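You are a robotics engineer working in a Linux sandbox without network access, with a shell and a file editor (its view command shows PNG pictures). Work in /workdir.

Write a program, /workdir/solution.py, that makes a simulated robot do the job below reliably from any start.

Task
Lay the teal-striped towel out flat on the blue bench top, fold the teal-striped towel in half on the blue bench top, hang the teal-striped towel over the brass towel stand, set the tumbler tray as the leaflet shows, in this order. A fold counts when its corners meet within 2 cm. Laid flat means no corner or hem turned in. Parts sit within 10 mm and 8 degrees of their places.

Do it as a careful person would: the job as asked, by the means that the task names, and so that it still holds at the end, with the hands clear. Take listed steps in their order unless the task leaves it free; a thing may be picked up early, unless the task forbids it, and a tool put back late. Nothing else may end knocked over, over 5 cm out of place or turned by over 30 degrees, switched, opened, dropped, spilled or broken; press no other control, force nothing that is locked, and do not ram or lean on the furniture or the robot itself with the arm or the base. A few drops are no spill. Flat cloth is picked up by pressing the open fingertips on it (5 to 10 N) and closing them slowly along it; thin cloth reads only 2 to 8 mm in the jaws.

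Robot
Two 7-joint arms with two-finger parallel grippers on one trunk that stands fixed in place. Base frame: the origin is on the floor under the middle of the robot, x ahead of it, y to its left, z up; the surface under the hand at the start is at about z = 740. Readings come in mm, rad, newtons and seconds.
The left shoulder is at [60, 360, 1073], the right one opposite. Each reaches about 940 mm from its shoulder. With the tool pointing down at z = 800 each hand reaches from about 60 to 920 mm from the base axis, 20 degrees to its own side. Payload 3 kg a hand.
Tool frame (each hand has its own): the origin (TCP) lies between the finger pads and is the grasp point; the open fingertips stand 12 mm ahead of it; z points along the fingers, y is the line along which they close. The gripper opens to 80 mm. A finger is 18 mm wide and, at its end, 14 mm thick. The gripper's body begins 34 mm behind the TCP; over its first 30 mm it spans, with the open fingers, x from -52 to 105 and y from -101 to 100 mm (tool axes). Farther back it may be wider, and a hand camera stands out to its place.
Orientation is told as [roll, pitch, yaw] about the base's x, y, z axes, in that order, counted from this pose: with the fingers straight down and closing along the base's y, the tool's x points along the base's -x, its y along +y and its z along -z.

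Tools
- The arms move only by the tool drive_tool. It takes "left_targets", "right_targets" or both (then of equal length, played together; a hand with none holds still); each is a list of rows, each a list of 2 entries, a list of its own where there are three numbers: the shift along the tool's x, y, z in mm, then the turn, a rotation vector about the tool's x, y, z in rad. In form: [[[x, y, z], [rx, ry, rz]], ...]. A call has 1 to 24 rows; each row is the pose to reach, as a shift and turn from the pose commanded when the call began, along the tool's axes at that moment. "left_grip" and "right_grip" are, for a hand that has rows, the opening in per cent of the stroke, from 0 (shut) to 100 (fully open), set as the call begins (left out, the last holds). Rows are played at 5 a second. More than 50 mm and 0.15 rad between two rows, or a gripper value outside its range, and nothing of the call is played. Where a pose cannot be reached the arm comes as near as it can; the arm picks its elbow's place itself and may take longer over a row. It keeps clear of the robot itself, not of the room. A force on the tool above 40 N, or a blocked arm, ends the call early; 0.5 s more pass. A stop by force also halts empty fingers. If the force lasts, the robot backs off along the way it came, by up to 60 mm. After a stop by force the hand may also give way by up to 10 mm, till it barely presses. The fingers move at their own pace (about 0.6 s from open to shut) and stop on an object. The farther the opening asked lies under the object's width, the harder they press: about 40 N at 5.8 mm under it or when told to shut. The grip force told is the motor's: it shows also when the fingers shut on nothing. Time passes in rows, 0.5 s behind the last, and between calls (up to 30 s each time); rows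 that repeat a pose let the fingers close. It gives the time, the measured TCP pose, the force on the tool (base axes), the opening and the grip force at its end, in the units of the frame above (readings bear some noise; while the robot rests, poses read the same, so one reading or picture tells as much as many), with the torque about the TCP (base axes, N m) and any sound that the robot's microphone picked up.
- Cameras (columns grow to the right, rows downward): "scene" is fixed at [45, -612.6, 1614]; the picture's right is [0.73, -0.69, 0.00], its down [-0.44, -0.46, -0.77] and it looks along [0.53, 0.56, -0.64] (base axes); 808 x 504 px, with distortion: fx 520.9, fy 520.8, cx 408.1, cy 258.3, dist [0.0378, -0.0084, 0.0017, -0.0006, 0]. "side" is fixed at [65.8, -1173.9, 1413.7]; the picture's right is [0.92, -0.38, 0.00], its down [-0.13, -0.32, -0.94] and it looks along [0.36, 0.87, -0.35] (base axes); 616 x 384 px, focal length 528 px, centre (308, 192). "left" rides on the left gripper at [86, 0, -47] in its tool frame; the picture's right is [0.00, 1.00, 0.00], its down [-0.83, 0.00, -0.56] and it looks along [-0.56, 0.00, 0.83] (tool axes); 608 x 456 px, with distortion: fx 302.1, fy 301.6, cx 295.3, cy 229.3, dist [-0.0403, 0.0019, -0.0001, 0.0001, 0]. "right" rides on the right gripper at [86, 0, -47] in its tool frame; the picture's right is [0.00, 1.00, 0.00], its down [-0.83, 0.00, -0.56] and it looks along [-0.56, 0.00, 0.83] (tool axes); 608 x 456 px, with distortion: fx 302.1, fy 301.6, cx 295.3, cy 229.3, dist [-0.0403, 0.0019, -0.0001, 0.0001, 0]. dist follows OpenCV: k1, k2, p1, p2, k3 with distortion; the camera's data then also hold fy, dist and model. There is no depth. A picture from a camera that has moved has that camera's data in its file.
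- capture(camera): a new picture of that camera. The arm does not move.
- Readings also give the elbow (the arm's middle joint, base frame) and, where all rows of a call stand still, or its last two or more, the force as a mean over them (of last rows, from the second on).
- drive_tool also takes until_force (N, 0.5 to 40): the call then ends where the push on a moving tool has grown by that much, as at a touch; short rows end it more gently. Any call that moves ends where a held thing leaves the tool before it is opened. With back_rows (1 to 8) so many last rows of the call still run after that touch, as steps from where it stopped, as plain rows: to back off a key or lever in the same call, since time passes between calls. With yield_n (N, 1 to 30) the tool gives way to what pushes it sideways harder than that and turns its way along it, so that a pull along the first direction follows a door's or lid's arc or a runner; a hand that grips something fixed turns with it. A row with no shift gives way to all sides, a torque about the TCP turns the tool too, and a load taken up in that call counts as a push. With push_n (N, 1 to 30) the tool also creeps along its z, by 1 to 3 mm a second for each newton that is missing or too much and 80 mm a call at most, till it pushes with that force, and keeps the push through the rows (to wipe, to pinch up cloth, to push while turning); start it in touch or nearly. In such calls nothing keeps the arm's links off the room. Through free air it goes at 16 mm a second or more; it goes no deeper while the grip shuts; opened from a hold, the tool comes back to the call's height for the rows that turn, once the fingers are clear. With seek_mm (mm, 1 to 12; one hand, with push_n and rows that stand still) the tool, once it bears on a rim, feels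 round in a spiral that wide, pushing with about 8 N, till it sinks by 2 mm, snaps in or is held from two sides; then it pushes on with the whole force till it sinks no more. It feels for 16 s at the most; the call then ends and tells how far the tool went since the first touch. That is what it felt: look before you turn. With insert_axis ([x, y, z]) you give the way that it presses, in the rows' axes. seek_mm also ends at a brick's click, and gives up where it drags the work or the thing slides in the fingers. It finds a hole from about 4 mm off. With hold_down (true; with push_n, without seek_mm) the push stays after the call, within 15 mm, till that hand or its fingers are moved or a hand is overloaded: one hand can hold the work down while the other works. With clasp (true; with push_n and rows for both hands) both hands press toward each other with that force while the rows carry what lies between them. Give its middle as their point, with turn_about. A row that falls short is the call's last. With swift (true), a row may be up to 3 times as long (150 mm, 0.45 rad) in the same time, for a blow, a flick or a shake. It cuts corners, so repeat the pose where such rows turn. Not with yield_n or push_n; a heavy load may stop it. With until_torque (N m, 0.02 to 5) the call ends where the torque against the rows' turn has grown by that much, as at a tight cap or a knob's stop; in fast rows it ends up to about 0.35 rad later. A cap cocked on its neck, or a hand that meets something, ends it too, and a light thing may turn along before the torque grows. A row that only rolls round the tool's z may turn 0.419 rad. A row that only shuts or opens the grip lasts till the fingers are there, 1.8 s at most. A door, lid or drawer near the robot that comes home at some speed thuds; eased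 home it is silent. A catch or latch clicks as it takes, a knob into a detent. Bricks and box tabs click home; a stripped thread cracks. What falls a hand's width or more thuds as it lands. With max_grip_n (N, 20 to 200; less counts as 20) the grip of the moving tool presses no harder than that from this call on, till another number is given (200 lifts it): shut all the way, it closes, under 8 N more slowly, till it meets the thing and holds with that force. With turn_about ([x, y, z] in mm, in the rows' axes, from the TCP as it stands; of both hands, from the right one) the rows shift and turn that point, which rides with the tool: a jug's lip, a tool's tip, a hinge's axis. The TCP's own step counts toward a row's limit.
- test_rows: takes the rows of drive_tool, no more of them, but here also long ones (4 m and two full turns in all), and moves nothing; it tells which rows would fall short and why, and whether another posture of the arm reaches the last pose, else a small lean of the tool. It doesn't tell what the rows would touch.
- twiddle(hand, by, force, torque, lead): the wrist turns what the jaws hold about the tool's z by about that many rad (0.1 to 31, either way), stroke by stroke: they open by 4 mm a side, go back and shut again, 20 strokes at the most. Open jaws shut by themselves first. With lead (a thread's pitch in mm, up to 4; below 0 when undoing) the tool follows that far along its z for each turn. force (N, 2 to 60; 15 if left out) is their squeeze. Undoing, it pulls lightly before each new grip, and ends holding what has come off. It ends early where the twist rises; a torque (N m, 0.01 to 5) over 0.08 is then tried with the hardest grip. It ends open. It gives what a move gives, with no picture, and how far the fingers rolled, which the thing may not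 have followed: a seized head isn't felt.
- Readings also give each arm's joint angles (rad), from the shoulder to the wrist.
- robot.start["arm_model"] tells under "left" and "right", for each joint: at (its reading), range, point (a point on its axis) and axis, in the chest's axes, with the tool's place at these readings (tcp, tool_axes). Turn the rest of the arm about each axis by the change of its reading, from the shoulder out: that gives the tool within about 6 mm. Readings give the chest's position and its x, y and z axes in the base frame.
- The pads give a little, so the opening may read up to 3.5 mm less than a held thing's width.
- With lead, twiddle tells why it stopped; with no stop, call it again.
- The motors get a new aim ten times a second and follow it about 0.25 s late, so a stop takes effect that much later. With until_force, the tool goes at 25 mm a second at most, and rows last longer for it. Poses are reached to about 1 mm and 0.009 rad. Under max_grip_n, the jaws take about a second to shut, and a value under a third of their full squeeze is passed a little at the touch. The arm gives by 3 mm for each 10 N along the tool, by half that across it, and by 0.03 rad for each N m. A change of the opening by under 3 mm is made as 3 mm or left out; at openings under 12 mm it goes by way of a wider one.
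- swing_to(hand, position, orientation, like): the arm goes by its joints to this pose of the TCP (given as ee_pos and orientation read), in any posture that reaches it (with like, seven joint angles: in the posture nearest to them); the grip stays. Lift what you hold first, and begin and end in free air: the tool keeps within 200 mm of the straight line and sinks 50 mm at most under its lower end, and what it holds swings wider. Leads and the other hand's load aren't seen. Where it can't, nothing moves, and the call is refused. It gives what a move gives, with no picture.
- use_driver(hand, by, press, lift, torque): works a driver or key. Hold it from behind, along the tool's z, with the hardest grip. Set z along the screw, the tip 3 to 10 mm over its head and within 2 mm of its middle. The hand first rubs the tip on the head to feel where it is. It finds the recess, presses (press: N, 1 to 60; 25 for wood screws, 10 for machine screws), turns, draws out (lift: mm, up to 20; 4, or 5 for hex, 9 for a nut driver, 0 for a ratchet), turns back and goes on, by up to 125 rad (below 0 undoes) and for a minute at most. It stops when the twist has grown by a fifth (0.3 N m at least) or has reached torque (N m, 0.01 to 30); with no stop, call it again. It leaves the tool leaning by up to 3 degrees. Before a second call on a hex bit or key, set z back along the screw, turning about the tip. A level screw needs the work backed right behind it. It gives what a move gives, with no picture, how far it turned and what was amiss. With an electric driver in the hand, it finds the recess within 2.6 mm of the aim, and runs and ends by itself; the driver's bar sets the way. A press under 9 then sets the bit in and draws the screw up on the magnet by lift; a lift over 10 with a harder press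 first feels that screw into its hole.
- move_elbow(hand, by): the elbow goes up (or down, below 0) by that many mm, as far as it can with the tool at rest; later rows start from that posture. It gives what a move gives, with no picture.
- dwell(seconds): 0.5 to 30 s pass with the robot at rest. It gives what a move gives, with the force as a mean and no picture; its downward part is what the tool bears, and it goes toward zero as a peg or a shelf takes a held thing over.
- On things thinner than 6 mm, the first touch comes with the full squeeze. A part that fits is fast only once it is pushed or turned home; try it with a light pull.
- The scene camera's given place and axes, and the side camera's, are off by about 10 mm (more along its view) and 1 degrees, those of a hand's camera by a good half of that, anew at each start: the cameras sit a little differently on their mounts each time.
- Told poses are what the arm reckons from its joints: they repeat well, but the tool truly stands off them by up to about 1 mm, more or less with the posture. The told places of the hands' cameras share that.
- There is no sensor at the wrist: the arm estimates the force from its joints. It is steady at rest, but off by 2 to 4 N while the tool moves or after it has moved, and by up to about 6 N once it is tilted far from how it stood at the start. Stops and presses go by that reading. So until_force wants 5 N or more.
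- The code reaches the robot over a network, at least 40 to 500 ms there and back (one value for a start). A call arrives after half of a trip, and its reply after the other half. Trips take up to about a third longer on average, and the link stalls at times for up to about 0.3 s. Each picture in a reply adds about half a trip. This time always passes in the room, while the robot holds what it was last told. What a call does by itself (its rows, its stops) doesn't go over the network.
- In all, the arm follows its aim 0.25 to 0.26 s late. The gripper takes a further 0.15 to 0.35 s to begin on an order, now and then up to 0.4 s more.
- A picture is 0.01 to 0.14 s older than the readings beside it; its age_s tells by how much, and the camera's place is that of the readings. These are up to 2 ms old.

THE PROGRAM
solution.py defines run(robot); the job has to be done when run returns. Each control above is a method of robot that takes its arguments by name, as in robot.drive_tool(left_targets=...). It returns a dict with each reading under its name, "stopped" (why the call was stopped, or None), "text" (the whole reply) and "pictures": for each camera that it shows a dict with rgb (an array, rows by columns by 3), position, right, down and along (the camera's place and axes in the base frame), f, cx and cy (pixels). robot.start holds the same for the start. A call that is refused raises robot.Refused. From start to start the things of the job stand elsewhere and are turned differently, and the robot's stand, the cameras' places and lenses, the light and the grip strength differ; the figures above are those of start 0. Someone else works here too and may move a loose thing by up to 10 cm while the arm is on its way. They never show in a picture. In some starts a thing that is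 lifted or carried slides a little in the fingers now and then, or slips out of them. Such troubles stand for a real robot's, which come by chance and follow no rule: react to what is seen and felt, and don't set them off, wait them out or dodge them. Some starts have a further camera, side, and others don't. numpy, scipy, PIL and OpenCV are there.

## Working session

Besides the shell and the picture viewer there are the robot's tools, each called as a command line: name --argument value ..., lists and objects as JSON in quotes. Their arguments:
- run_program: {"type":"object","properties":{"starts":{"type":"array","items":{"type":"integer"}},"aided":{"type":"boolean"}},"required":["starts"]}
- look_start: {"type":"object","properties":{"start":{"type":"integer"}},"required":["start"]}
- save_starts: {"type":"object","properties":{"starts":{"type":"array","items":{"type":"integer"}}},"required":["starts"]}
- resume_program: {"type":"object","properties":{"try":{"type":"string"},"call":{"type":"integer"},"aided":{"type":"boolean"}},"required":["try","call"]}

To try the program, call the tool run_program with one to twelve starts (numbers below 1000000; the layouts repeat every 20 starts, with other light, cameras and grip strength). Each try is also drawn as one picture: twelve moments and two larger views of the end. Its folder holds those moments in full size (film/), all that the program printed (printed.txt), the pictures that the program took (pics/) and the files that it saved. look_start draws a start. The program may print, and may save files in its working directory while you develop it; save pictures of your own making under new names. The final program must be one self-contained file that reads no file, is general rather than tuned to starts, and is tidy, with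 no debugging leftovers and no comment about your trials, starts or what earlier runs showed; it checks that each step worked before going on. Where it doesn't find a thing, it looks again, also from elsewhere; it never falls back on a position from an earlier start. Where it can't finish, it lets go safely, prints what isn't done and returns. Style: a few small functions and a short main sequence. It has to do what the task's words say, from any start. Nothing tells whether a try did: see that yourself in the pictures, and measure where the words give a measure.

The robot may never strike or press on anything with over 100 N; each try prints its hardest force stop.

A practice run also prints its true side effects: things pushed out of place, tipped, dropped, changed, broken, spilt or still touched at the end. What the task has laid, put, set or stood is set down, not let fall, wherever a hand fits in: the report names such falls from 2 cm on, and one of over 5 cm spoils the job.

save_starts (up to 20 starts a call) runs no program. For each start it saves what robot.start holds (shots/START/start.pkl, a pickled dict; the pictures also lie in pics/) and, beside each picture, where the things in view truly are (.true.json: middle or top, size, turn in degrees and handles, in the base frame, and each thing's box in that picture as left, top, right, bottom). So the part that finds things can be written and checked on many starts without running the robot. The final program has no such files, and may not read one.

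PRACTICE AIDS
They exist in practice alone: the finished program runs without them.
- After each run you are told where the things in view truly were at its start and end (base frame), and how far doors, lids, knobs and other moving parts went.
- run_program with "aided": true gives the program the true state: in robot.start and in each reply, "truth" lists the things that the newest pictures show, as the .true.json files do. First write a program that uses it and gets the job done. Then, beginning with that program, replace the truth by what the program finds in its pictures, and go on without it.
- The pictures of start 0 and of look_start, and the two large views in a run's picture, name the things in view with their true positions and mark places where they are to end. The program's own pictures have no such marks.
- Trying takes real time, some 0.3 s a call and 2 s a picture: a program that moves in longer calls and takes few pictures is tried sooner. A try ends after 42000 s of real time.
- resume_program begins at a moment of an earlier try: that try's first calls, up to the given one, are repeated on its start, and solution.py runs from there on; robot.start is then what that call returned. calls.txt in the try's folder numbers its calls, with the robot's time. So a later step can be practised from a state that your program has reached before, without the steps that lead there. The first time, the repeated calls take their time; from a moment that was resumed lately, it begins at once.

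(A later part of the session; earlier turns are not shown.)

run_program --starts '[3,1,5,6,7,9,10,11,12,15,16,17]' --aided true

```text
start 3: the program ran to its end; ended at 22 s after 24 calls; force stops 0; side effects: none; picture: runs/020_start3/film.png
truly, at the start (base frame, mm): teal-striped towel middle [614.0, 87.0, 760.0], its own corners [[484.0, 23.0, 743.0], [598.0, 62.0, 743.0], [721.0, 75.0, 762.0], [536.0, 245.0, 744.0]], 33% lying open; blue bench top top [815.0, 20.0, 740.0], turned -90.0 degrees; tumbler tray middle [548.0, -314.0, 744.0], turned 85.0 degrees; round mat middle [838.0, -199.0, 784.0], turned -18.0 degrees; tooth glass middle [678.0, -288.0, 783.0], turned -87.0 degrees; round mat middle [824.0, -241.0, 784.0], turned -18.0 degrees; tooth glass middle [719.0, -385.0, 783.0], turned -122.0 degrees
truly, at the end (base frame, mm): teal-striped towel middle [614.0, 87.0, 760.0], its own corners [[484.0, 23.0, 743.0], [598.0, 62.0, 743.0], [721.0, 75.0, 762.0], [536.0, 245.0, 744.0]], 33% lying open; blue bench top top [815.0, 20.0, 740.0], turned -90.0 degrees; tumbler tray middle [548.0, -314.0, 744.0], turned 85.0 degrees; round mat middle [838.0, -199.0, 784.0], turned -18.0 degrees; tooth glass middle [678.0, -288.0, 783.0], turned -87.0 degrees; round mat middle [824.0, -241.0, 784.0], turned -18.0 degrees; tooth glass middle [719.0, -385.0, 783.0], turned -122.0 degrees
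[ 11.0] survey  L [ 535.7  187.2 1096.7    0.     2.   -60. ] 80.2 R [ 535.7 -347.2 1096.5    0.2    1.9   60.3] 80.2 cpu 4.5
[ 11.0] CHECKPOINT survey
[ 18.2] SETBACK there is no room to move the arm
Traceback (most recent call last):
  File "solution.py", line 574, in overview
    cell.travel("left", viewpoint(xy, distance, yaw), 80)
    ~~~~~~~~~~~^^^^^^^^^^^^^^^^^^^^^^^^^^^^^^^^^^^^^^^^^^
  File "solution.py", line 481, in travel
    route = choose(routes, lambda route: self.clearance(hand, between([start, *route], 25), 80),
  File "solution.py", line 501, in choose
    raise Setback("there is no room to " + what)
<run_path>.Setback: there is no room to move the arm
[ 18.2] TRUTH [[484.0, 23.0, 743.0], [598.0, 62.0, 743.0], [721.0, 75.0, 762.0], [536.0, 245.0, 744.0]] 0.33 800.0
[ 18.2] TRUTH [[484.0, 23.0, 743.0], [598.0, 62.0, 743.0], [721.0, 75.0, 762.0], [536.0, 245.0, 744.0]] 0.33 800.0
[ 18.2] TRUTH [[484.0, 23.0, 743.0], [598.0, 62.0, 743.0], [721.0, 75.0, 762.0], [536.0, 245.0, 744.0]] 0.33 800.0

start 1: the program ran to its end; ended at 96 s after 76 calls; force stops 0; side effects: service towel is still touched; picture: runs/020_start1/film.png
truly, at the start (base frame, mm): 
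truly, at the end (base frame, mm): 
557.7   82.  1125.9    0.4   28.9    0.6] 80.1 R [ 419.8 -378.5 1120.4    0.2    0.    32.6] 80.1 cpu 1.1
    locate teal [529.4 152.1 -96.8] -> [529.  149.9 -96.8] 0.97
[ 35.7] pinch left  L [530.6 149.  755.9   0.3  -0.1 -96.6] 3.7 R [ 419.8 -378.6 1120.4    0.3    0.    32.6] 80.1 cpu 0.1
    locate teal [515.6 -46.9  74.3] -> [604.5 -80.7  80.7] 0.63
    locate teal [604.5 -80.7  80.7] -> [570.3 -62.5  87.4] 0.47
[ 49.8] pinch right  L [528.9 261.4 827.   -0.1   0.3 -90.5] 3.7 R [571.6 -62.5 761.5  -0.6  -0.6  87.6] 8.7 cpu 0.1
[ 54.8] carry False L [ 773.5  281.  1119.3   -0.2    0.  -104.7] 3.7 R [ 673.4  -95.9 1116.7    0.1    0.5   74.9] 7.0 cpu 0.0
[ 56.8] carry False L [ 779.8  302.7 1119.9    0.2   -0.1 -105.1] 3.7 R [ 664.7 -122.3 1120.     0.1    0.    75. ] 7.1 cpu 0.0
[ 59.7] carry False L [ 861.4  278.1 1029.1   19.8   44.6 -105.3] 3.7 R [ 748.6 -142.6 1030.   -19.7   -0.2   74.7] 6.5 cpu 0.0
[ 64.6] carry False L [ 582.3  353.8  772.4    0.1   45.2 -104.9] 3.7 R [472.5 -69.1 774.3  -0.9  -0.4  74.9] 6.5 cpu 0.0
[ 67.5] release  L [ 551.   318.7  813.8   -0.5   45.  -105.3] 43.7 R [447.7 -62.2 830.3   0.4   0.6  75.1] 44.4 cpu 0.0
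    locate teal [626. 216. -90.] -> [ 558.9  357.3 -118.3] 0.65
    locate teal [626.  16.  90.] -> [506.7 -96.7 130.6] 0.46
    locate teal [626. 216. -90.] -> [ 766.2  204.5 -126.5] 0.92
    locate teal [626.  16.  90.] -> [709.9 130.   82.7] 0.37
flat [0.65, 0.46, 0.92, 0.37] [ 34.  71. 140. 223.] [635. 149. -12.]
[ 74.9] plan_flat [606. 116.   0.] L [ 637.2  116.4 1126.6    0.    28.6    0. ] 79.7 R [ 419.7 -379.1 1118.9    0.    -0.3   32.7] 44.4 cpu 1.6
    locate teal [ 558.9  357.3 -118.3] -> [ 560.1  354.9 -113.3] 0.99
[ 89.5] pinch left  L [ 558.9  351.2  758.2    0.    29.8 -113.2] 4.1 R [ 419.6 -379.1 1118.9    0.    -0.3   32.7] 44.4 cpu 0.1
[ 92.7] SETBACK there is no room to move the arm
Traceback (most recent call last):
  File "solution.py", line 789, in take_near_edge
    cell.travel("right", viewpoint(guess, 300, 75, CAMERA_TILT - 10), 80)
    ~~~~~~~~~~~^^^^^^^^^^^^^^^^^^^^^^^^^^^^^^^^^^^^^^^^^^^^^^^^^^^^^^^^^^
  File "solution.py", line 481, in travel
    route = choose(routes, lambda route: self.clearance(hand, between([start, *route], 25), 80),
  File "solution.py", line 501, in choose
    raise Setback("there is no room to " + what)
<run_path>.Setback: there is no room to move the arm

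start 5: the program ran to its end; ended at 58 s after 46 calls; force stops 0; side effects: none; picture: runs/020_start5/film.png
truly, at the start (base frame, mm): 
truly, at the end (base frame, mm): 
[  9.2] survey  L [ 535.2  187.  1096.9   -0.1    2.3  -59.8] 80.0 R [ 534.8 -347.9 1097.8    0.2    2.3   59.9] 80.0 cpu 4.1
[  9.2] CHECKPOINT survey
    locate teal [396.   31.7 -90. ] -> [336.7  -7.9 -90.7] 0.75
    locate teal [ 396.  -168.3   90. ] -> [ 327.9 -212.5   63.5] 0.76
    locate teal [396.   31.7 -90. ] -> [ 563.   -48.6 -128.2] 0.75
    locate teal [ 396.  -168.3   90. ] -> [ 314.  -200.9   40.8] 0.46
flat [0.75, 0.76, 0.75, 0.46] [162. 177.  66. 178.] [ 385. -118.  -36.]
[ 17.8] plan_flat [416.  -33.3   0. ] L [ 406.   -68.2 1125.7    0.1   29.    -0.3] 80.0 R [ 420.2 -377.8 1119.1   -0.3   -0.3   32.9] 80.0 cpu 0.5
    locate teal [336.7  -7.9 -90.7] -> [339.4  -9.5 -92.5] 0.91
[ 28.5] pinch left  L [340.7 -11.2 756.3   0.1  -0.1 -92. ] 3.4 R [ 420.1 -378.  1119.    -0.3   -0.3   32.9] 80.0 cpu 0.1
    locate teal [ 327.9 -212.5   63.5] -> [ 327.5 -210.4   64.2] 0.84
    locate teal [ 327.5 -210.4   64.2] -> [ 328.1 -210.1   63.1] 0.90
[ 41.1] pinch right  L [336.2 113.  826.9   0.   -0.2 -90.2] 3.4 R [ 328.2 -210.   756.4   -0.3   -0.1   63. ] 4.3 cpu 0.1
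[ 45.2] carry False L [ 516.4  160.7 1120.7   -0.1    0.4  -90.2] 3.4 R [ 516.7 -230.1 1116.8    0.3    0.    89.6] 4.3 cpu 0.0
[ 47.0] carry False L [ 515.5  186.4 1119.7    0.3    0.   -89.8] 3.4 R [ 516.4 -253.6 1119.7   -0.1   -0.4   90.4] 4.3 cpu 0.0
[ 49.8] carry False L [ 600.9  182.7 1029.6   20.1   44.5  -90.1] 3.4 R [ 600.5 -251.2 1030.6  -19.8    0.4   90.3] 4.3 cpu 0.0
[ 54.7] carry False L [312.7 185.8 773.4   0.2  45.  -90.1] 3.4 R [ 315.3 -248.6  771.6   -0.7   -0.5   89.9] 4.3 cpu 0.0
[ 57.5] SETBACK an arm did not reach its pose
Traceback (most recent call last):
  File "solution.py", line 953, in g
    r = f(cell, *a, **k)
  File "solution.py", line 714, in release
    cell.move({hand: [backed_off(pose, 60)] for hand, pose in zip(HANDS, away)})
    ~~~~~~~~~^^^^^^^^^^^^^^^^^^^^^^^^^^^^^^^^^^^^^^^^^^^^^^^^^^^^^^^^^^^^^^^^^^^
  File "solution.py", line 466, in move
    raise Setback("an arm did not reach its pose")
<run_path>.Setback: an arm did not reach its pose

start 6: the program ran to its end; ended at 57 s after 46 calls; force stops 0; side effects: service towel is still touched; picture: runs/020_start6/film.png
truly, at the start (base frame, mm): 
truly, at the end (base frame, mm): 
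[  9.2] survey  L [ 535.8  187.4 1096.5    0.2    2.1  -59.7] 80.1 R [ 535.  -346.5 1097.2    0.     2.1   60.2] 80.1 cpu 4.0
[  9.2] CHECKPOINT survey
    locate teal [396.   31.7 -90. ] -> [ 330.6   79.7 -104.4] 0.81
    locate teal [ 396.  -168.3   90. ] -> [ 294.1 -123.8   64.8] 0.57
    locate teal [396.   31.7 -90. ] -> [411.1  45.1 -89.6] 0.49
    locate teal [ 396.  -168.3   90. ] -> [ 276.7 -113.7   51.1] 0.40
flat [0.81, 0.57, 0.49, 0.4] [149. 184. 146. 185.] [328. -28. -25.]
[ 18.5] plan_flat [396.  -33.3   0. ] L [ 407.8  -67.8 1126.1    0.1   29.4    0. ] 80.1 R [ 421.2 -377.7 1119.9    0.    -0.2   32.4] 80.1 cpu 0.2
    locate teal [ 330.6   79.7 -104.4] -> [ 332.8   78.7 -105. ] 0.95
[ 29.3] pinch left  L [ 334.    77.7  756.     0.2    0.  -105. ] 3.5 R [ 420.9 -377.8 1120.     0.    -0.2   32.4] 80.1 cpu 0.1
    locate teal [ 294.1 -123.8   64.8] -> [ 352.  -137.8  103.7] 0.50
    locate teal [ 352.  -137.8  103.7] -> [ 383.1 -133.6  122.2] 0.67
[ 40.4] pinch right  L [329.4 112.1 826.7  -0.1  -0.1 -90.1] 3.5 R [ 384.1 -133.6  767.    -0.3   -0.2  122.4] 12.6 cpu 0.1
[ 44.1] carry False L [ 495.9  159.9 1120.8   -0.1    0.5  -89.8] 3.5 R [ 495.1 -228.  1118.2    0.1    0.    90.2] 10.5 cpu 0.0
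[ 46.1] carry True L [ 495.1  179.9 1120.7    0.4    0.   -90.1] 3.5 R [ 495.3 -245.8 1120.8   -0.2   -0.5   90.6] 10.5 cpu 0.0
[ 48.9] carry False L [ 581.2  171.6 1029.3   19.7   44.6  -90. ] 3.5 R [ 580.4 -241.9 1029.1  -19.5    0.5   89.4] 10.1 cpu 0.0
[ 53.8] carry False L [293.8 174.5 773.5   0.5  44.8 -89.8] 3.5 R [ 297.6 -237.8  774.2   -1.    -0.5   90. ] 9.8 cpu 0.0
[ 56.4] SETBACK stopped in row 1 (right hand): the arm was blocked (arm near the robot's body); the commanded pose is now the measured one
Traceback (most recent call last):
  File "solution.py", line 953, in g
    r = f(cell, *a, **k)
  File "solution.py", line 714, in release
    cell.move({hand: [backed_off(pose, 60)] for hand, pose in zip(HANDS, away)})
    ~~~~~~~~~^^^^^^^^^^^^^^^^^^^^^^^^^^^^^^^^^^^^^^^^^^^^^^^^^^^^^^^^^^^^^^^^^^^
  File "solution.py", line 462, in move
    raise Setback(self.state["stopped"])
<run_path>.Setback: stopped in row 1 (right hand): the arm was blocked (arm near the robot's body); the commanded pose is now the measured one

start 7: the program ran to its end; ended at 141 s after 230 calls; force stops 0; side effects: none; picture: runs/020_start7/film.png
truly, at the start (base frame, mm): 
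truly, at the end (base frame, mm): 
-1.  -2.]
[ 66.2] plan_flat [444.   35.5   0. ] L [ 456.4   35.9 1125.7    0.1   29.4    0.4] 79.9 R [ 421.4 -375.9 1120.4    0.     0.3   32.8] 44.3 cpu 0.2
[ 66.2] plan_pair [-0. 20.  0. 20.] L [ 456.4   35.9 1125.7    0.1   29.4    0.4] 79.9 R [ 421.4 -375.9 1120.4    0.     0.3   32.8] 44.3 cpu 0.0
[ 75.8] slide  L [394.4  42.4 854.1  -0.1   0.1 -90.1] 69.8 R [ 421.5 -375.8 1120.4    0.1    0.3   32.8] 44.3 cpu 0.0
    locate teal [555.3 235.5 -89.8] -> [555.7 206.  -91.1] 0.85
    locate teal [ 491.5 -190.5   84.8] -> [ 500.2 -212.1   86.9] 0.80
[ 79.7] plan_pair [-0.  0.  0. 20.] L [ 460.7   33.9 1075.3   -0.2   29.1    0. ] 79.9 R [ 421.4 -376.  1120.5    0.     0.3   32.8] 44.3 cpu 0.0
    locate teal [ 500.2 -212.1   86.9] -> [ 498.  -209.9   83.3] 0.98
[ 93.6] pinch right  L [ 494.1  366.4 1071.     0.1    0.4  -89.7] 79.9 R [ 499.1 -205.2  757.8    0.    20.    83.7] 4.3 cpu 0.1
    locate teal [555.7 206.  -91.1] -> [553.9 202.4 -91.1] 0.93
[102.9] pinch left  L [554.1 203.  755.9   0.1   0.  -91.5] 4.0 R [ 499.1 -205.2  757.8    0.    20.    83.6] 4.3 cpu 0.1
[106.5] carry False L [ 543.9  229.7 1117.7    0.1    0.2  -90. ] 4.0 R [ 542.6 -159.2 1116.5    0.1    0.3   89.8] 4.0 cpu 0.0
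[108.3] carry False L [ 544.3  255.6 1120.1    0.1    0.1  -90. ] 4.0 R [ 544.  -185.4 1119.9   -0.2   -0.2   89.9] 4.0 cpu 0.0
[110.7] carry False L [ 628.5  252.9 1029.5   19.7   24.8  -90.1] 3.6 R [ 628.9 -182.4 1029.5  -20.1    0.    90.3] 4.0 cpu 0.0
[115.5] carry False L [341.  255.5 773.5   0.5  25.3 -89.9] 3.6 R [ 341.5 -181.9  773.9   -0.1   -0.3   89.8] 4.0 cpu 0.0
[118.8] release  L [318.7 228.1 826.5  -0.2  25.4 -90.3] 43.6 R [ 318.8 -183.3  832.     0.    -0.2   90.4] 43.9 cpu 0.0
    locate teal [444.  135.5 -90. ] -> [345.8 268.  -81.7] 0.80
    locate teal [444.  -64.5  90. ] -> [ 349.2 -175.5   87.6] 0.86
    locate teal [444.  135.5 -90. ] -> [566.5 260.7 -84. ] 0.83
    locate teal [444.  -64.5  90. ] -> [ 573.6 -175.3   87.5] 0.82
flat [0.8, 0.86, 0.83, 0.82] [20. 18. 20. 18.] [459.  44.   1.]
[125.0] CHECKPOINT flat
[125.0] SETBACK there is no room to take the towel
Traceback (most recent call last):
  File "solution.py", line 953, in g
    r = f(cell, *a, **k)
  File "solution.py", line 687, in plan_pair
    return choose(options, room, lambda option: cell.reaches(paths(option)), "take the towel")
  File "solution.py", line 501, in choose
    raise Setback("there is no room to " + what)
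<run_path>.Setback: there is no room to take the towel

start 9: the program ran to its end; ended at 107 s after 81 calls; force stops 1, the hardest at 58 N; side effects: service towel is still touched; picture: runs/020_start9/film.png
truly, at the start (base frame, mm): 
truly, at the end (base frame, mm): 
se L [ 532.5  357.7 1118.8    0.     0.1 -100.1] 3.7 R [ 455.6  -74.1 1119.8    0.1   -0.2   79.8] 4.4 cpu 0.0
[ 52.9] carry False L [ 616.4  339.2 1030.9   20.    44.6 -100.2] 3.7 R [ 540.1  -85.5 1030.7  -19.8   -0.4   80. ] 4.4 cpu 0.0
[ 57.7] carry False L [ 332.1  391.   771.6    0.2   44.8 -100. ] 3.7 R [259.1 -38.3 771.2  -0.6  -0.1  80. ] 4.4 cpu 0.0
[ 60.8] release  L [ 303.3  354.   814.3    0.    44.8 -100. ] 43.7 R [235.8 -33.8 831.4   0.   -0.3  80. ] 44.4 cpu 0.0
    locate teal [396.  259.5 -90. ] -> [308.2 423.9 -99.5] 0.82
    locate teal [396.   59.5  90. ] -> [245.2  10.   76.6] 0.87
    locate teal [396.  259.5 -90. ] -> [512.4 390.1 -90.7] 0.87
    locate teal [396.   59.5  90. ] -> [492.5 -48.   81.6] 0.80
flat [0.82, 0.87, 0.87, 0.8] [27. 23. 30. 12.] [390. 194.  -6.]
[ 67.8] plan_flat [396.  159.5 -10. ] L [ 408.6  159.4 1125.4    0.3   28.8    0.4] 79.5 R [ 419.6 -376.3 1121.3    0.1    0.1   32.6] 44.4 cpu 1.1
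[ 67.8] plan_pair [-20.  40.  35.  20.] L [ 408.6  159.4 1125.4    0.3   28.8    0.4] 79.5 R [ 419.6 -376.3 1121.3    0.1    0.1   32.6] 44.4 cpu 0.2
[ 79.1] slide  L [347.3 227.8 854.2   0.2   0.  -89.9] 69.6 R [ 419.7 -376.5 1121.1    0.1    0.1   32.6] 44.4 cpu 0.0
    locate teal [487.  440.9 -90.7] -> [490.  392.9 -94.4] 0.78
    locate teal [467.1   2.8  81.6] -> [472.4  -2.3  80. ] 0.86
[ 83.1] plan_pair [-0.  0. 20. 20.] L [ 413.4  225.3 1075.5    0.2   29.3   -0.3] 79.5 R [ 419.6 -376.5 1121.3    0.     0.1   32.6] 44.4 cpu 0.0
    locate teal [472.4  -2.3  80. ] -> [472.7   0.5  83.4] 1.00
[ 97.4] pinch right  L [ 429.6  552.1 1069.    -0.1    0.   -89.7] 79.5 R [473.4   5.5 758.1  -0.3  19.8  83.5] 4.1 cpu 0.1
    locate teal [490.  392.9 -94.4] -> [539.8 388.9 -97.3] 0.95
[105.0] pinch left  L [540.2 385.3 758.4   0.4  19.8 -97.2] 5.9 R [473.4   5.4 758.1  -0.3  19.8  83.6] 4.1 cpu 0.1
[106.8] SETBACK stopped in row 5 (left hand): the force on the tool passed its limit at 58 N (the readings are from after the stop); the commanded pose is now the measured one
Traceback (most recent call last):
  File "solution.py", line 953, in g
    r = f(cell, *a, **k)
  File "solution.py", line 609, in carry
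    touched = cell.move(split(waypoints), step=step, **options)
  File "solution.py", line 462, in move
    raise Setback(self.state["stopped"])
<run_path>.Setback: stopped in row 5 (left hand): the force on the tool passed its limit at 58 N (the readings are from after the stop); the commanded pose is now the measured one

start 10: the program ran to its end; ended at 210 s after 246 calls; force stops 0; side effects: none; picture: runs/020_start10/film.png
truly, at the start (base frame, mm): 
truly, at the end (base frame, mm): 
. ] 79.9 R [ 419.5 -376.3 1120.9   -0.3   -0.3   32.7] 43.5 cpu 0.3
[144.5] slide  L [369.   79.1 853.1  -0.5   0.2 -89.7] 70.0 R [ 419.7 -376.2 1120.8   -0.2   -0.3   32.7] 43.5 cpu 0.0
    locate teal [496.4 -53.   84.9] -> [506.1 -46.7  93.5] 0.81
    locate teal [246.7 -52.8  90.2] -> [260.6 -67.8  92.9] 0.66
[148.8] plan_pair [-0.  0. 10.  0.] L [ 385.8   26.2 1076.     0.    28.9   -0.1] 79.9 R [ 419.4 -376.4 1120.9   -0.3   -0.3   32.7] 43.5 cpu 0.0
    locate teal [260.6 -67.8  92.9] -> [262.2 -66.2  94.3] 0.93
[165.1] pinch right  L [ 446.3  213.2 1070.2   -0.2    0.  -139.9] 79.9 R [260.9 -64.2 755.9   0.7  -0.1   4.4] 4.4 cpu 0.1
    locate teal [506.1 -46.7  93.5] -> [503.1 -53.5  99.3] 0.94
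[177.4] pinch left  L [ 502.4  -54.   756.8   -0.3   10.2 -170.9] 4.4 R [261.5 -64.5 791.7  25.5   0.    4.3] 4.4 cpu 0.1
[177.4] plan_fold [280.  -53.5   0. ] L [ 502.4  -54.   756.8   -0.3   10.2 -170.9] 4.4 R [261.5 -64.5 791.7  25.5   0.    4.3] 4.4 cpu 0.1
[185.5] carry False L [ 234.8   74.3 1230.9   -0.1   -0.4  -90.2] 4.4 R [ 236.9 -176.9 1235.3    0.2    0.    90.3] 4.4 cpu 0.0
[193.9] carry False L [395.7  73.4 860.6   0.2   0.  -89.8] 4.4 R [ 394.4 -181.8  860.2    0.2    0.    89.7] 4.4 cpu 0.0
    locate teal [300.   76.5   0. ] -> [307.2  84.5  -1.2] 0.86
    locate teal [ 300.  -183.5    0. ] -> [ 302.  -173.9    0.5] 0.84
[197.4] carry False L [331.6  83.  774.7   0.    0.1 -91. ] 4.4 R [ 327.2 -172.3  773.4    0.1   -0.2   89.2] 4.4 cpu 0.0
[200.4] release  L [309.3  84.  834.1  -0.3  -0.4 -91. ] 44.2 R [ 303.9 -172.1  833.9    0.2    0.    88.6] 44.2 cpu 0.0
    locate teal [307.3  85.3  -1.2] -> [308.8  88.4  -3.3] 0.94
    locate teal [ 302.  -174.7   -1.2] -> [ 304.3 -174.4   -4.7] 0.87
fold error [[ 2.  4.]
 [ 2. -1.]]
[208.1] CHECKPOINT fold
    locate cloth [507.2  81.2 178.8] -> [502.2  70.3 168. ] 0.98
    locate cloth [ 501.9 -178.8  178.8] -> [ 494.9 -168.3  198.3] 0.93
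drape 0 30.791153496311598 left hand would fall short: row 3, 4, 5, 6, 7 (row 3: joint 7 at its end (1 is at the shoulder); short by 15.0 mm and 0.75 rad; another posture of the arm reaches the last pose)
right hand would fall short: row 4 (row 4: the arm would meet the other arm; short by 149.0 mm and 0.0 rad; another posture of the arm reaches the last pose)
drape -15 30.86040580634531 left hand would fall short: row 3, 4, 5, 6, 7 (row 3: joint 7 at its end (1 is at the shoulder); short by 13.0 mm and 0.733 rad; another posture of the arm reaches the last pose)

start 11: the program ran to its end; ended at 42 s after 43 calls; force stops 0; side effects: service towel is still touched; picture: runs/020_start11/film.png
truly, at the start (base frame, mm): 
truly, at the end (base frame, mm): 
[  8.2] survey  L [ 535.1  186.4 1096.6   -0.2    2.2  -60. ] 80.0 R [ 535.3 -347.6 1096.7    0.1    2.2   59.9] 80.0 cpu 4.5
[  8.2] CHECKPOINT survey
    locate teal [396.  230.1 -90. ] -> [ 320.2  288.2 -100.7] 0.86
    locate teal [396.   30.1  90. ] -> [275.3  95.1  53.8] 0.77
    locate teal [396.  230.1 -90. ] -> [303.5 286.6 -78.7] 0.48
    locate teal [396.   30.1  90. ] -> [270.6 102.7  40.1] 0.37
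flat [0.86, 0.77, 0.48, 0.37] [184. 179. 187. 184.] [292. 193. -12.]
[ 17.2] plan_flat [386.  165.1   0. ] L [ 406.5  130.9 1125.5   -0.1   28.9   -0.2] 80.0 R [ 419.9 -377.7 1120.1   -0.1    0.    32.5] 80.0 cpu 0.9
    locate teal [ 320.2  288.2 -100.7] -> [323.1 285.9 -96.3] 0.91
    locate teal [323.1 285.9 -96.3] -> [321.1 297.9 -97.4] 0.85
[ 36.5] pinch left  L [321.5 297.7 755.8   0.1  -0.1 -97.3] 3.6 R [ 419.5 -377.4 1120.1   -0.1    0.    32.5] 80.0 cpu 0.1
    locate teal [275.3  95.1  53.8] -> [275.9  98.1  54.7] 0.85
[ 40.8] SETBACK there is no room to pinch the towel
Traceback (most recent call last):
  File "solution.py", line 791, in take_near_edge
    pinch(cell, "right", right, free_pitch(cell, "right", right))
                                ~~~~~~~~~~^^^^^^^^^^^^^^^^^^^^^^
  File "solution.py", line 648, in free_pitch
    return choose((0, 10, 20, 30), lambda pitch: cell.clearance(hand, approach(hand, grasp, pitch), 36, ["tray"]),
  File "solution.py", line 501, in choose
    raise Setback("there is no room to " + what)
<run_path>.Setback: there is no room to pinch the towel

start 12: the program ran to its end; ended at 96 s after 81 calls; force stops 1, the hardest at 56 N; side effects: service towel is still touched; picture: runs/020_start12/film.png
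truly, at the start (base frame, mm): 
truly, at the end (base frame, mm): 
alse L [ 614.7  369.  1119.5    0.     0.   -95. ] 3.6 R [ 576.3  -69.8 1119.9    0.1   -0.5   84.7] 4.6 cpu 0.0
[ 45.7] carry False L [ 699.9  357.9 1029.8   20.3   45.1  -95.1] 3.5 R [ 661.7  -74.7 1029.5  -19.9    0.2   85.2] 4.6 cpu 0.0
[ 50.5] carry False L [411.8 384.4 772.5   0.4  44.9 -95.2] 3.6 R [374.9 -50.2 772.8  -0.4  -0.1  85. ] 4.6 cpu 0.0
[ 53.0] release  L [385.8 344.7 814.5  -0.5  45.  -95.1] 43.6 R [352.6 -48.7 831.9   0.3   0.1  85. ] 43.6 cpu 0.0
    locate teal [496.  258.1 -90. ] -> [401.1 397.9 -94.6] 0.81
    locate teal [496.   58.1  90. ] -> [362.4 -38.8  78.4] 0.58
    locate teal [496.  258.1 -90. ] -> [611.8 378.1 -93.3] 0.91
    locate teal [496.   58.1  90. ] -> [607.9 -61.9  91.4] 0.86
flat [0.81, 0.58, 0.91, 0.86] [25.  9. 25.  8.] [496. 169.  -3.]
[ 59.2] plan_flat [496.  158.1  -5. ] L [ 507.3  158.3 1126.     0.    28.8   -0.1] 79.6 R [ 418.4 -377.4 1120.3   -0.1   -0.3   32.7] 43.6 cpu 0.4
[ 59.2] plan_pair [-60.  40.  35.  20.] L [ 507.3  158.3 1126.     0.    28.8   -0.1] 79.6 R [ 418.4 -377.4 1120.3   -0.1   -0.3   32.7] 43.6 cpu 0.5
[ 70.0] slide  L [407.8 206.5 853.5  -0.2   0.1 -89.9] 69.6 R [ 418.1 -377.9 1120.1   -0.1   -0.3   32.7] 43.6 cpu 0.0
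    locate teal [541.8 424.8 -93.3] -> [561.3 373.8 -85.8] 0.74
    locate teal [537.9 -15.2  91.4] -> [558.3 -14.2  92.9] 0.88
[ 73.9] plan_pair [-0.  0. 20. 20.] L [ 475.6  205.4 1076.5    0.    29.     0.1] 79.6 R [ 417.8 -378.  1120.3   -0.1   -0.3   32.7] 43.6 cpu 0.0
    locate teal [558.3 -14.2  92.9] -> [561.2 -11.6  90.4] 0.99
[ 86.1] pinch right  L [ 502.8  533.8 1069.5    0.2    0.2  -90.1] 79.6 R [562.2  -7.8 757.6   0.   19.5  90.6] 4.2 cpu 0.1
    locate teal [561.3 373.8 -85.8] -> [ 591.1  366.7 -100.7] 0.48
[ 94.2] pinch left  L [ 590.2  363.8  758.1    0.3   20.1 -100.4] 3.8 R [562.1  -7.7 757.7  -0.1  19.5  90.5] 4.2 cpu 0.1
[ 95.9] SETBACK stopped in row 6 (left hand): the force on the tool passed its limit at 56 N (the readings are from after the stop); the commanded pose is now the measured one
Traceback (most recent call last):
  File "solution.py", line 953, in g
    r = f(cell, *a, **k)
  File "solution.py", line 609, in carry
    touched = cell.move(split(waypoints), step=step, **options)
  File "solution.py", line 462, in move
    raise Setback(self.state["stopped"])
<run_path>.Setback: stopped in row 6 (left hand): the force on the tool passed its limit at 56 N (the readings are from after the stop); the commanded pose is now the measured one

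start 15: the program ran to its end; ended at 225 s after 138 calls; force stops 0; side effects: service towel is still touched; picture: runs/020_start15/film.png
truly, at the start (base frame, mm): 
truly, at the end (base frame, mm): 
0.0
    locate teal [ 577.6 -157.1   87.8] -> [ 615.7 -162.3   80.2] 0.99
[172.1] pinch right  L [ 516.1  442.  1069.9   -0.3    0.   -89.7] 80.0 R [ 617.3 -158.3  759.6   -0.3   19.5   80.5] 4.4 cpu 0.1
    locate teal [577.5 281.6 -97.5] -> [565.6 279.1 -83.8] 0.51
[182.7] pinch left  L [566.2 275.8 758.2   0.5  19.8 -83.9] 3.7 R [ 617.3 -158.3  759.6   -0.4   19.5   80.5] 4.4 cpu 0.1
[186.8] carry False L [ 705.8  229.9 1115.    -0.4    0.1 -104.7] 3.5 R [ 603.7 -147.1 1117.1    0.4    0.2   74.8] 4.4 cpu 0.0
[188.8] carry False L [ 709.7  254.2 1120.7    0.1   -0.1 -105.1] 3.5 R [ 595.3 -172.1 1120.1   -0.2    0.4   74.9] 4.4 cpu 0.0
[191.9] carry False L [ 790.8  229.8 1029.5   19.8   44.9 -105.3] 3.5 R [ 678.6 -191.6 1029.7  -19.8   -0.1   75. ] 4.4 cpu 0.0
[197.1] carry False L [ 513.3  304.6  771.9    0.1   45.1 -104.8] 3.5 R [ 400.3 -118.5  772.2   -0.2   -0.2   75. ] 4.4 cpu 0.0
[200.2] release  L [ 481.3  269.7  814.1    0.    45.1 -104.8] 43.5 R [ 379.4 -112.3  831.5    0.3   -0.1   75. ] 44.4 cpu 0.0
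    locate teal [556.  166.6 -90. ] -> [ 523.3  327.2 -102.6] 0.53
    locate teal [556.  -33.4  90. ] -> [ 397.1 -126.7   64.6] 0.83
    locate teal [556.  166.6 -90. ] -> [600.4 339.2 -81.2] 0.84
    locate teal [556.  -33.4  90. ] -> [ 388.5 -122.8   51.7] 0.77
flat [0.53, 0.83, 0.84, 0.77] [ 96. 137. 105. 137.] [477. 104. -20.]
[207.8] plan_flat [556.   66.6 -15. ] L [ 567.5   64.7 1124.9    0.3   29.1   -0.1] 80.0 R [ 419.1 -377.9 1120.8    0.    -0.1   32.8] 44.4 cpu 0.5
[207.8] plan_pair [-0.  0. 35.  0.] L [ 567.5   64.7 1124.9    0.3   29.1   -0.1] 80.0 R [ 419.1 -377.9 1120.8    0.    -0.1   32.8] 44.4 cpu 0.0
    locate teal [ 388.5 -122.8   51.7] -> [ 398.2 -110.2   50.1] 0.64
[223.1] pinch right  L [ 539.5  499.3 1069.5   -0.1    0.1  -89.9] 80.0 R [ 399.1 -110.6  757.2   -0.4   -0.2   50.2] 6.9 cpu 0.1
[223.1] SETBACK there is no room to move the arm
Traceback (most recent call last):
  File "solution.py", line 636, in pinch
    cell.travel(hand, approach(hand, grasp, pitch)[0], opening)
    ~~~~~~~~~~~^^^^^^^^^^^^^^^^^^^^^^^^^^^^^^^^^^^^^^^^^^^^^^^^
  File "solution.py", line 481, in travel
    route = choose(routes, lambda route: self.clearance(hand, between([start, *route], 25), 80),
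  File "solution.py", line 501, in choose
    raise Setback("there is no room to " + what)
<run_path>.Setback: there is no room to move the arm

start 16: the program ran to its end; ended at 285 s after 191 calls; force stops 0; side effects: none; picture: runs/020_start16/film.png
truly, at the start (base frame, mm): 
truly, at the end (base frame, mm): 
3] carry False L [ 575.6  332.5 1119.2    0.1    0.1  -89.9] 4.0 R [ 575.6 -109.  1119.6   -0.1   -0.1   89.7] 5.3 cpu 0.0
[234.1] carry False L [ 661.   330.6 1030.4   19.5   44.8  -90.2] 3.9 R [ 660.5 -106.6 1030.4  -19.9   -0.1   89.9] 4.9 cpu 0.0
[238.9] carry False L [373.4 332.  771.5   0.6  45.1 -89.9] 3.8 R [ 373.9 -108.8  771.    -0.4    0.    90. ] 4.8 cpu 0.0
[241.4] release  L [351.1 288.5 814.4  -0.2  44.9 -89.9] 43.8 R [ 351.1 -106.4  830.9    0.2    0.    89.9] 43.8 cpu 0.0
    locate teal [476.  212.1 -90. ] -> [322.  343.7 -60.6] 0.88
    locate teal [476.   12.1  90. ] -> [ 361.8 -123.2   74. ] 0.80
    locate teal [476.  212.1 -90. ] -> [ 518.2  292.4 -103.2] 0.91
    locate teal [476.   12.1  90. ] -> [516.  -32.  110.6] 0.94
flat [0.88, 0.8, 0.91, 0.94] [34. 55. 62. 82.] [429. 120.   3.]
[248.0] plan_flat [476.  112.1   0. ] L [ 486.9  112.8 1126.6   -0.1   29.    -0.1] 79.8 R [ 418.7 -375.9 1122.2   -0.2    0.    32.7] 43.8 cpu 0.3
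[248.0] plan_pair [-0.  0. 20.  0.] L [ 486.9  112.8 1126.6   -0.1   29.    -0.1] 79.8 R [ 418.7 -375.9 1122.2   -0.2    0.    32.7] 43.8 cpu 0.0
    locate teal [516.  -32.  110.6] -> [513.4 -29.3 113.3] 0.91
[260.8] pinch right  L [ 459.   452.4 1069.     0.1   -0.1  -90.1] 79.8 R [514.4 -28.7 756.2  -0.1  -0.4 113. ] 2.7 cpu 0.1
    locate teal [ 518.2  292.4 -103.2] -> [ 518.2  283.4 -105.7] 1.00
[268.6] pinch left  L [ 517.4  279.6  760.5    0.    20.2 -105.7] 3.8 R [514.4 -28.7 756.2   0.   -0.4 113. ] 2.7 cpu 0.1
[272.2] carry False L [ 575.9  306.3 1117.1   -0.1    0.3  -90.3] 3.7 R [ 574.4  -82.4 1117.7   -0.4   -0.1   90.1] 2.7 cpu 0.0
[274.0] carry False L [ 576.   333.3 1120.     0.    -0.2  -90. ] 3.7 R [ 575.4 -109.1 1120.     0.1   -0.1   90.3] 2.7 cpu 0.0
[276.8] carry False L [ 661.5  331.6 1029.5   19.9   44.7  -89.7] 3.6 R [ 661.7 -108.1 1029.5  -19.8    0.1   89.9] 2.7 cpu 0.0
[281.6] carry False L [373.4 333.3 772.9   0.1  45.4 -90.3] 3.6 R [ 373.  -107.5  771.4   -0.1    0.2   89.7] 2.6 cpu 0.0
[284.2] release  L [351.  289.8 814.2   0.   44.9 -89.8] 43.6 R [ 352.4 -106.8  830.9    0.3   -0.3   90. ] 44.4 cpu 0.0
[284.2] SETBACK the towel does not lie flat
Traceback (most recent call last):
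  File "solution.py", line 972, in run
    corners = lay_flat(cell); snap(cell, 'side'); dump(cell, 'flat', corners={k: tuple(v) for k, v in corners.items()})
  File "solution.py", line 843, in lay_flat
    raise Setback("the towel does not lie flat")
<run_path>.Setback: the towel does not lie flat

start 17: the program ran to its end; ended at 122 s after 88 calls; force stops 1, the hardest at 40 N; side effects: service towel is still touched; picture: runs/020_start17/film.png
truly, at the start (base frame, mm): 
truly, at the end (base frame, mm): 
.6 1120.    -0.1   -0.1   75. ] 4.2 cpu 0.0
[ 55.0] carry False L [ 801.8  323.6 1030.6   20.2   45.  -105. ] 4.2 R [ 688.6  -95.4 1030.2  -19.6    0.2   74.8] 4.2 cpu 0.0
[ 59.9] carry False L [ 522.8  397.9  771.     0.4   45.1 -104.8] 4.2 R [411.9 -23.6 771.5  -0.6  -0.2  75.1] 4.2 cpu 0.0
[ 62.5] release  L [ 490.8  364.5  814.     0.    45.1 -105.1] 44.1 R [388.7 -15.  832.1  -0.3   0.   74.7] 44.4 cpu 0.0
    locate teal [566.  262.2 -90. ] -> [ 516.7  415.6 -104.6] 0.77
    locate teal [566.   62.2  90. ] -> [402.3  -5.5  75.5] 0.92
    locate teal [566.  262.2 -90. ] -> [710.8 354.7 -96.5] 0.77
    locate teal [566.   62.2  90. ] -> [644.8 -79.1  76.1] 0.80
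flat [0.77, 0.92, 0.77, 0.8] [30. 13. 31. 10.] [569. 171. -12.]
[ 69.7] plan_flat [566.  162.2 -15. ] L [ 577.8  162.4 1126.    -0.3   29.    -0.4] 80.1 R [ 421.1 -378.1 1119.     0.2    0.3   32.6] 44.4 cpu 0.4
[ 69.7] plan_pair [-40.  40.  35.   0.] L [ 577.8  162.4 1126.    -0.3   29.    -0.4] 80.1 R [ 421.1 -378.1 1119.     0.2    0.3   32.6] 44.4 cpu 0.2
[ 80.6] slide  L [498.8 206.8 852.1  -0.4   0.2 -89.9] 69.9 R [ 421.1 -377.9 1119.     0.2    0.3   32.6] 44.4 cpu 0.0
    locate teal [662.3 403.2 -96.5] -> [674.8 364.9 -92. ] 0.80
    locate teal [596.3 -30.6  76.1] -> [607.  -30.6  77. ] 0.83
[ 84.5] plan_pair [-0.  0. 20.  0.] L [ 566.2  199.3 1076.    -0.2   29.1   -0.4] 80.1 R [ 421.  -378.1 1119.1    0.2    0.3   32.5] 44.4 cpu 0.0
    locate teal [607.  -30.6  77. ] -> [608.1 -27.6  78.3] 0.97
[ 98.4] pinch right  L [ 612.9  525.  1069.9    0.3    0.1  -89.8] 80.1 R [608.6 -25.9 757.   -0.5  -0.3  78.5] 4.2 cpu 0.1
    locate teal [674.8 364.9 -92. ] -> [647.8 376.7 -91.9] 0.48
    locate teal [647.8 376.7 -91.9] -> [617.5 390.5 -76.3] 0.49
[119.3] pinch left  L [619.3 387.  757.6   0.1  20.  -76.3] 3.6 R [608.5 -26.1 757.   -0.6  -0.3  78.5] 4.2 cpu 0.2
[121.2] SETBACK stopped in row 6 (left hand): the force on the tool passed its limit at 40 N (the readings are from after the stop); the commanded pose is now the measured one
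Traceback (most recent call last):
  File "solution.py", line 953, in g
    r = f(cell, *a, **k)
  File "solution.py", line 609, in carry
    touched = cell.move(split(waypoints), step=step, **options)
  File "solution.py", line 462, in move
    raise Setback(self.state["stopped"])
<run_path>.Setback: stopped in row 6 (left hand): the force on the tool passed its limit at 40 N (the readings are from after the stop); the commanded pose is now the measured one
```

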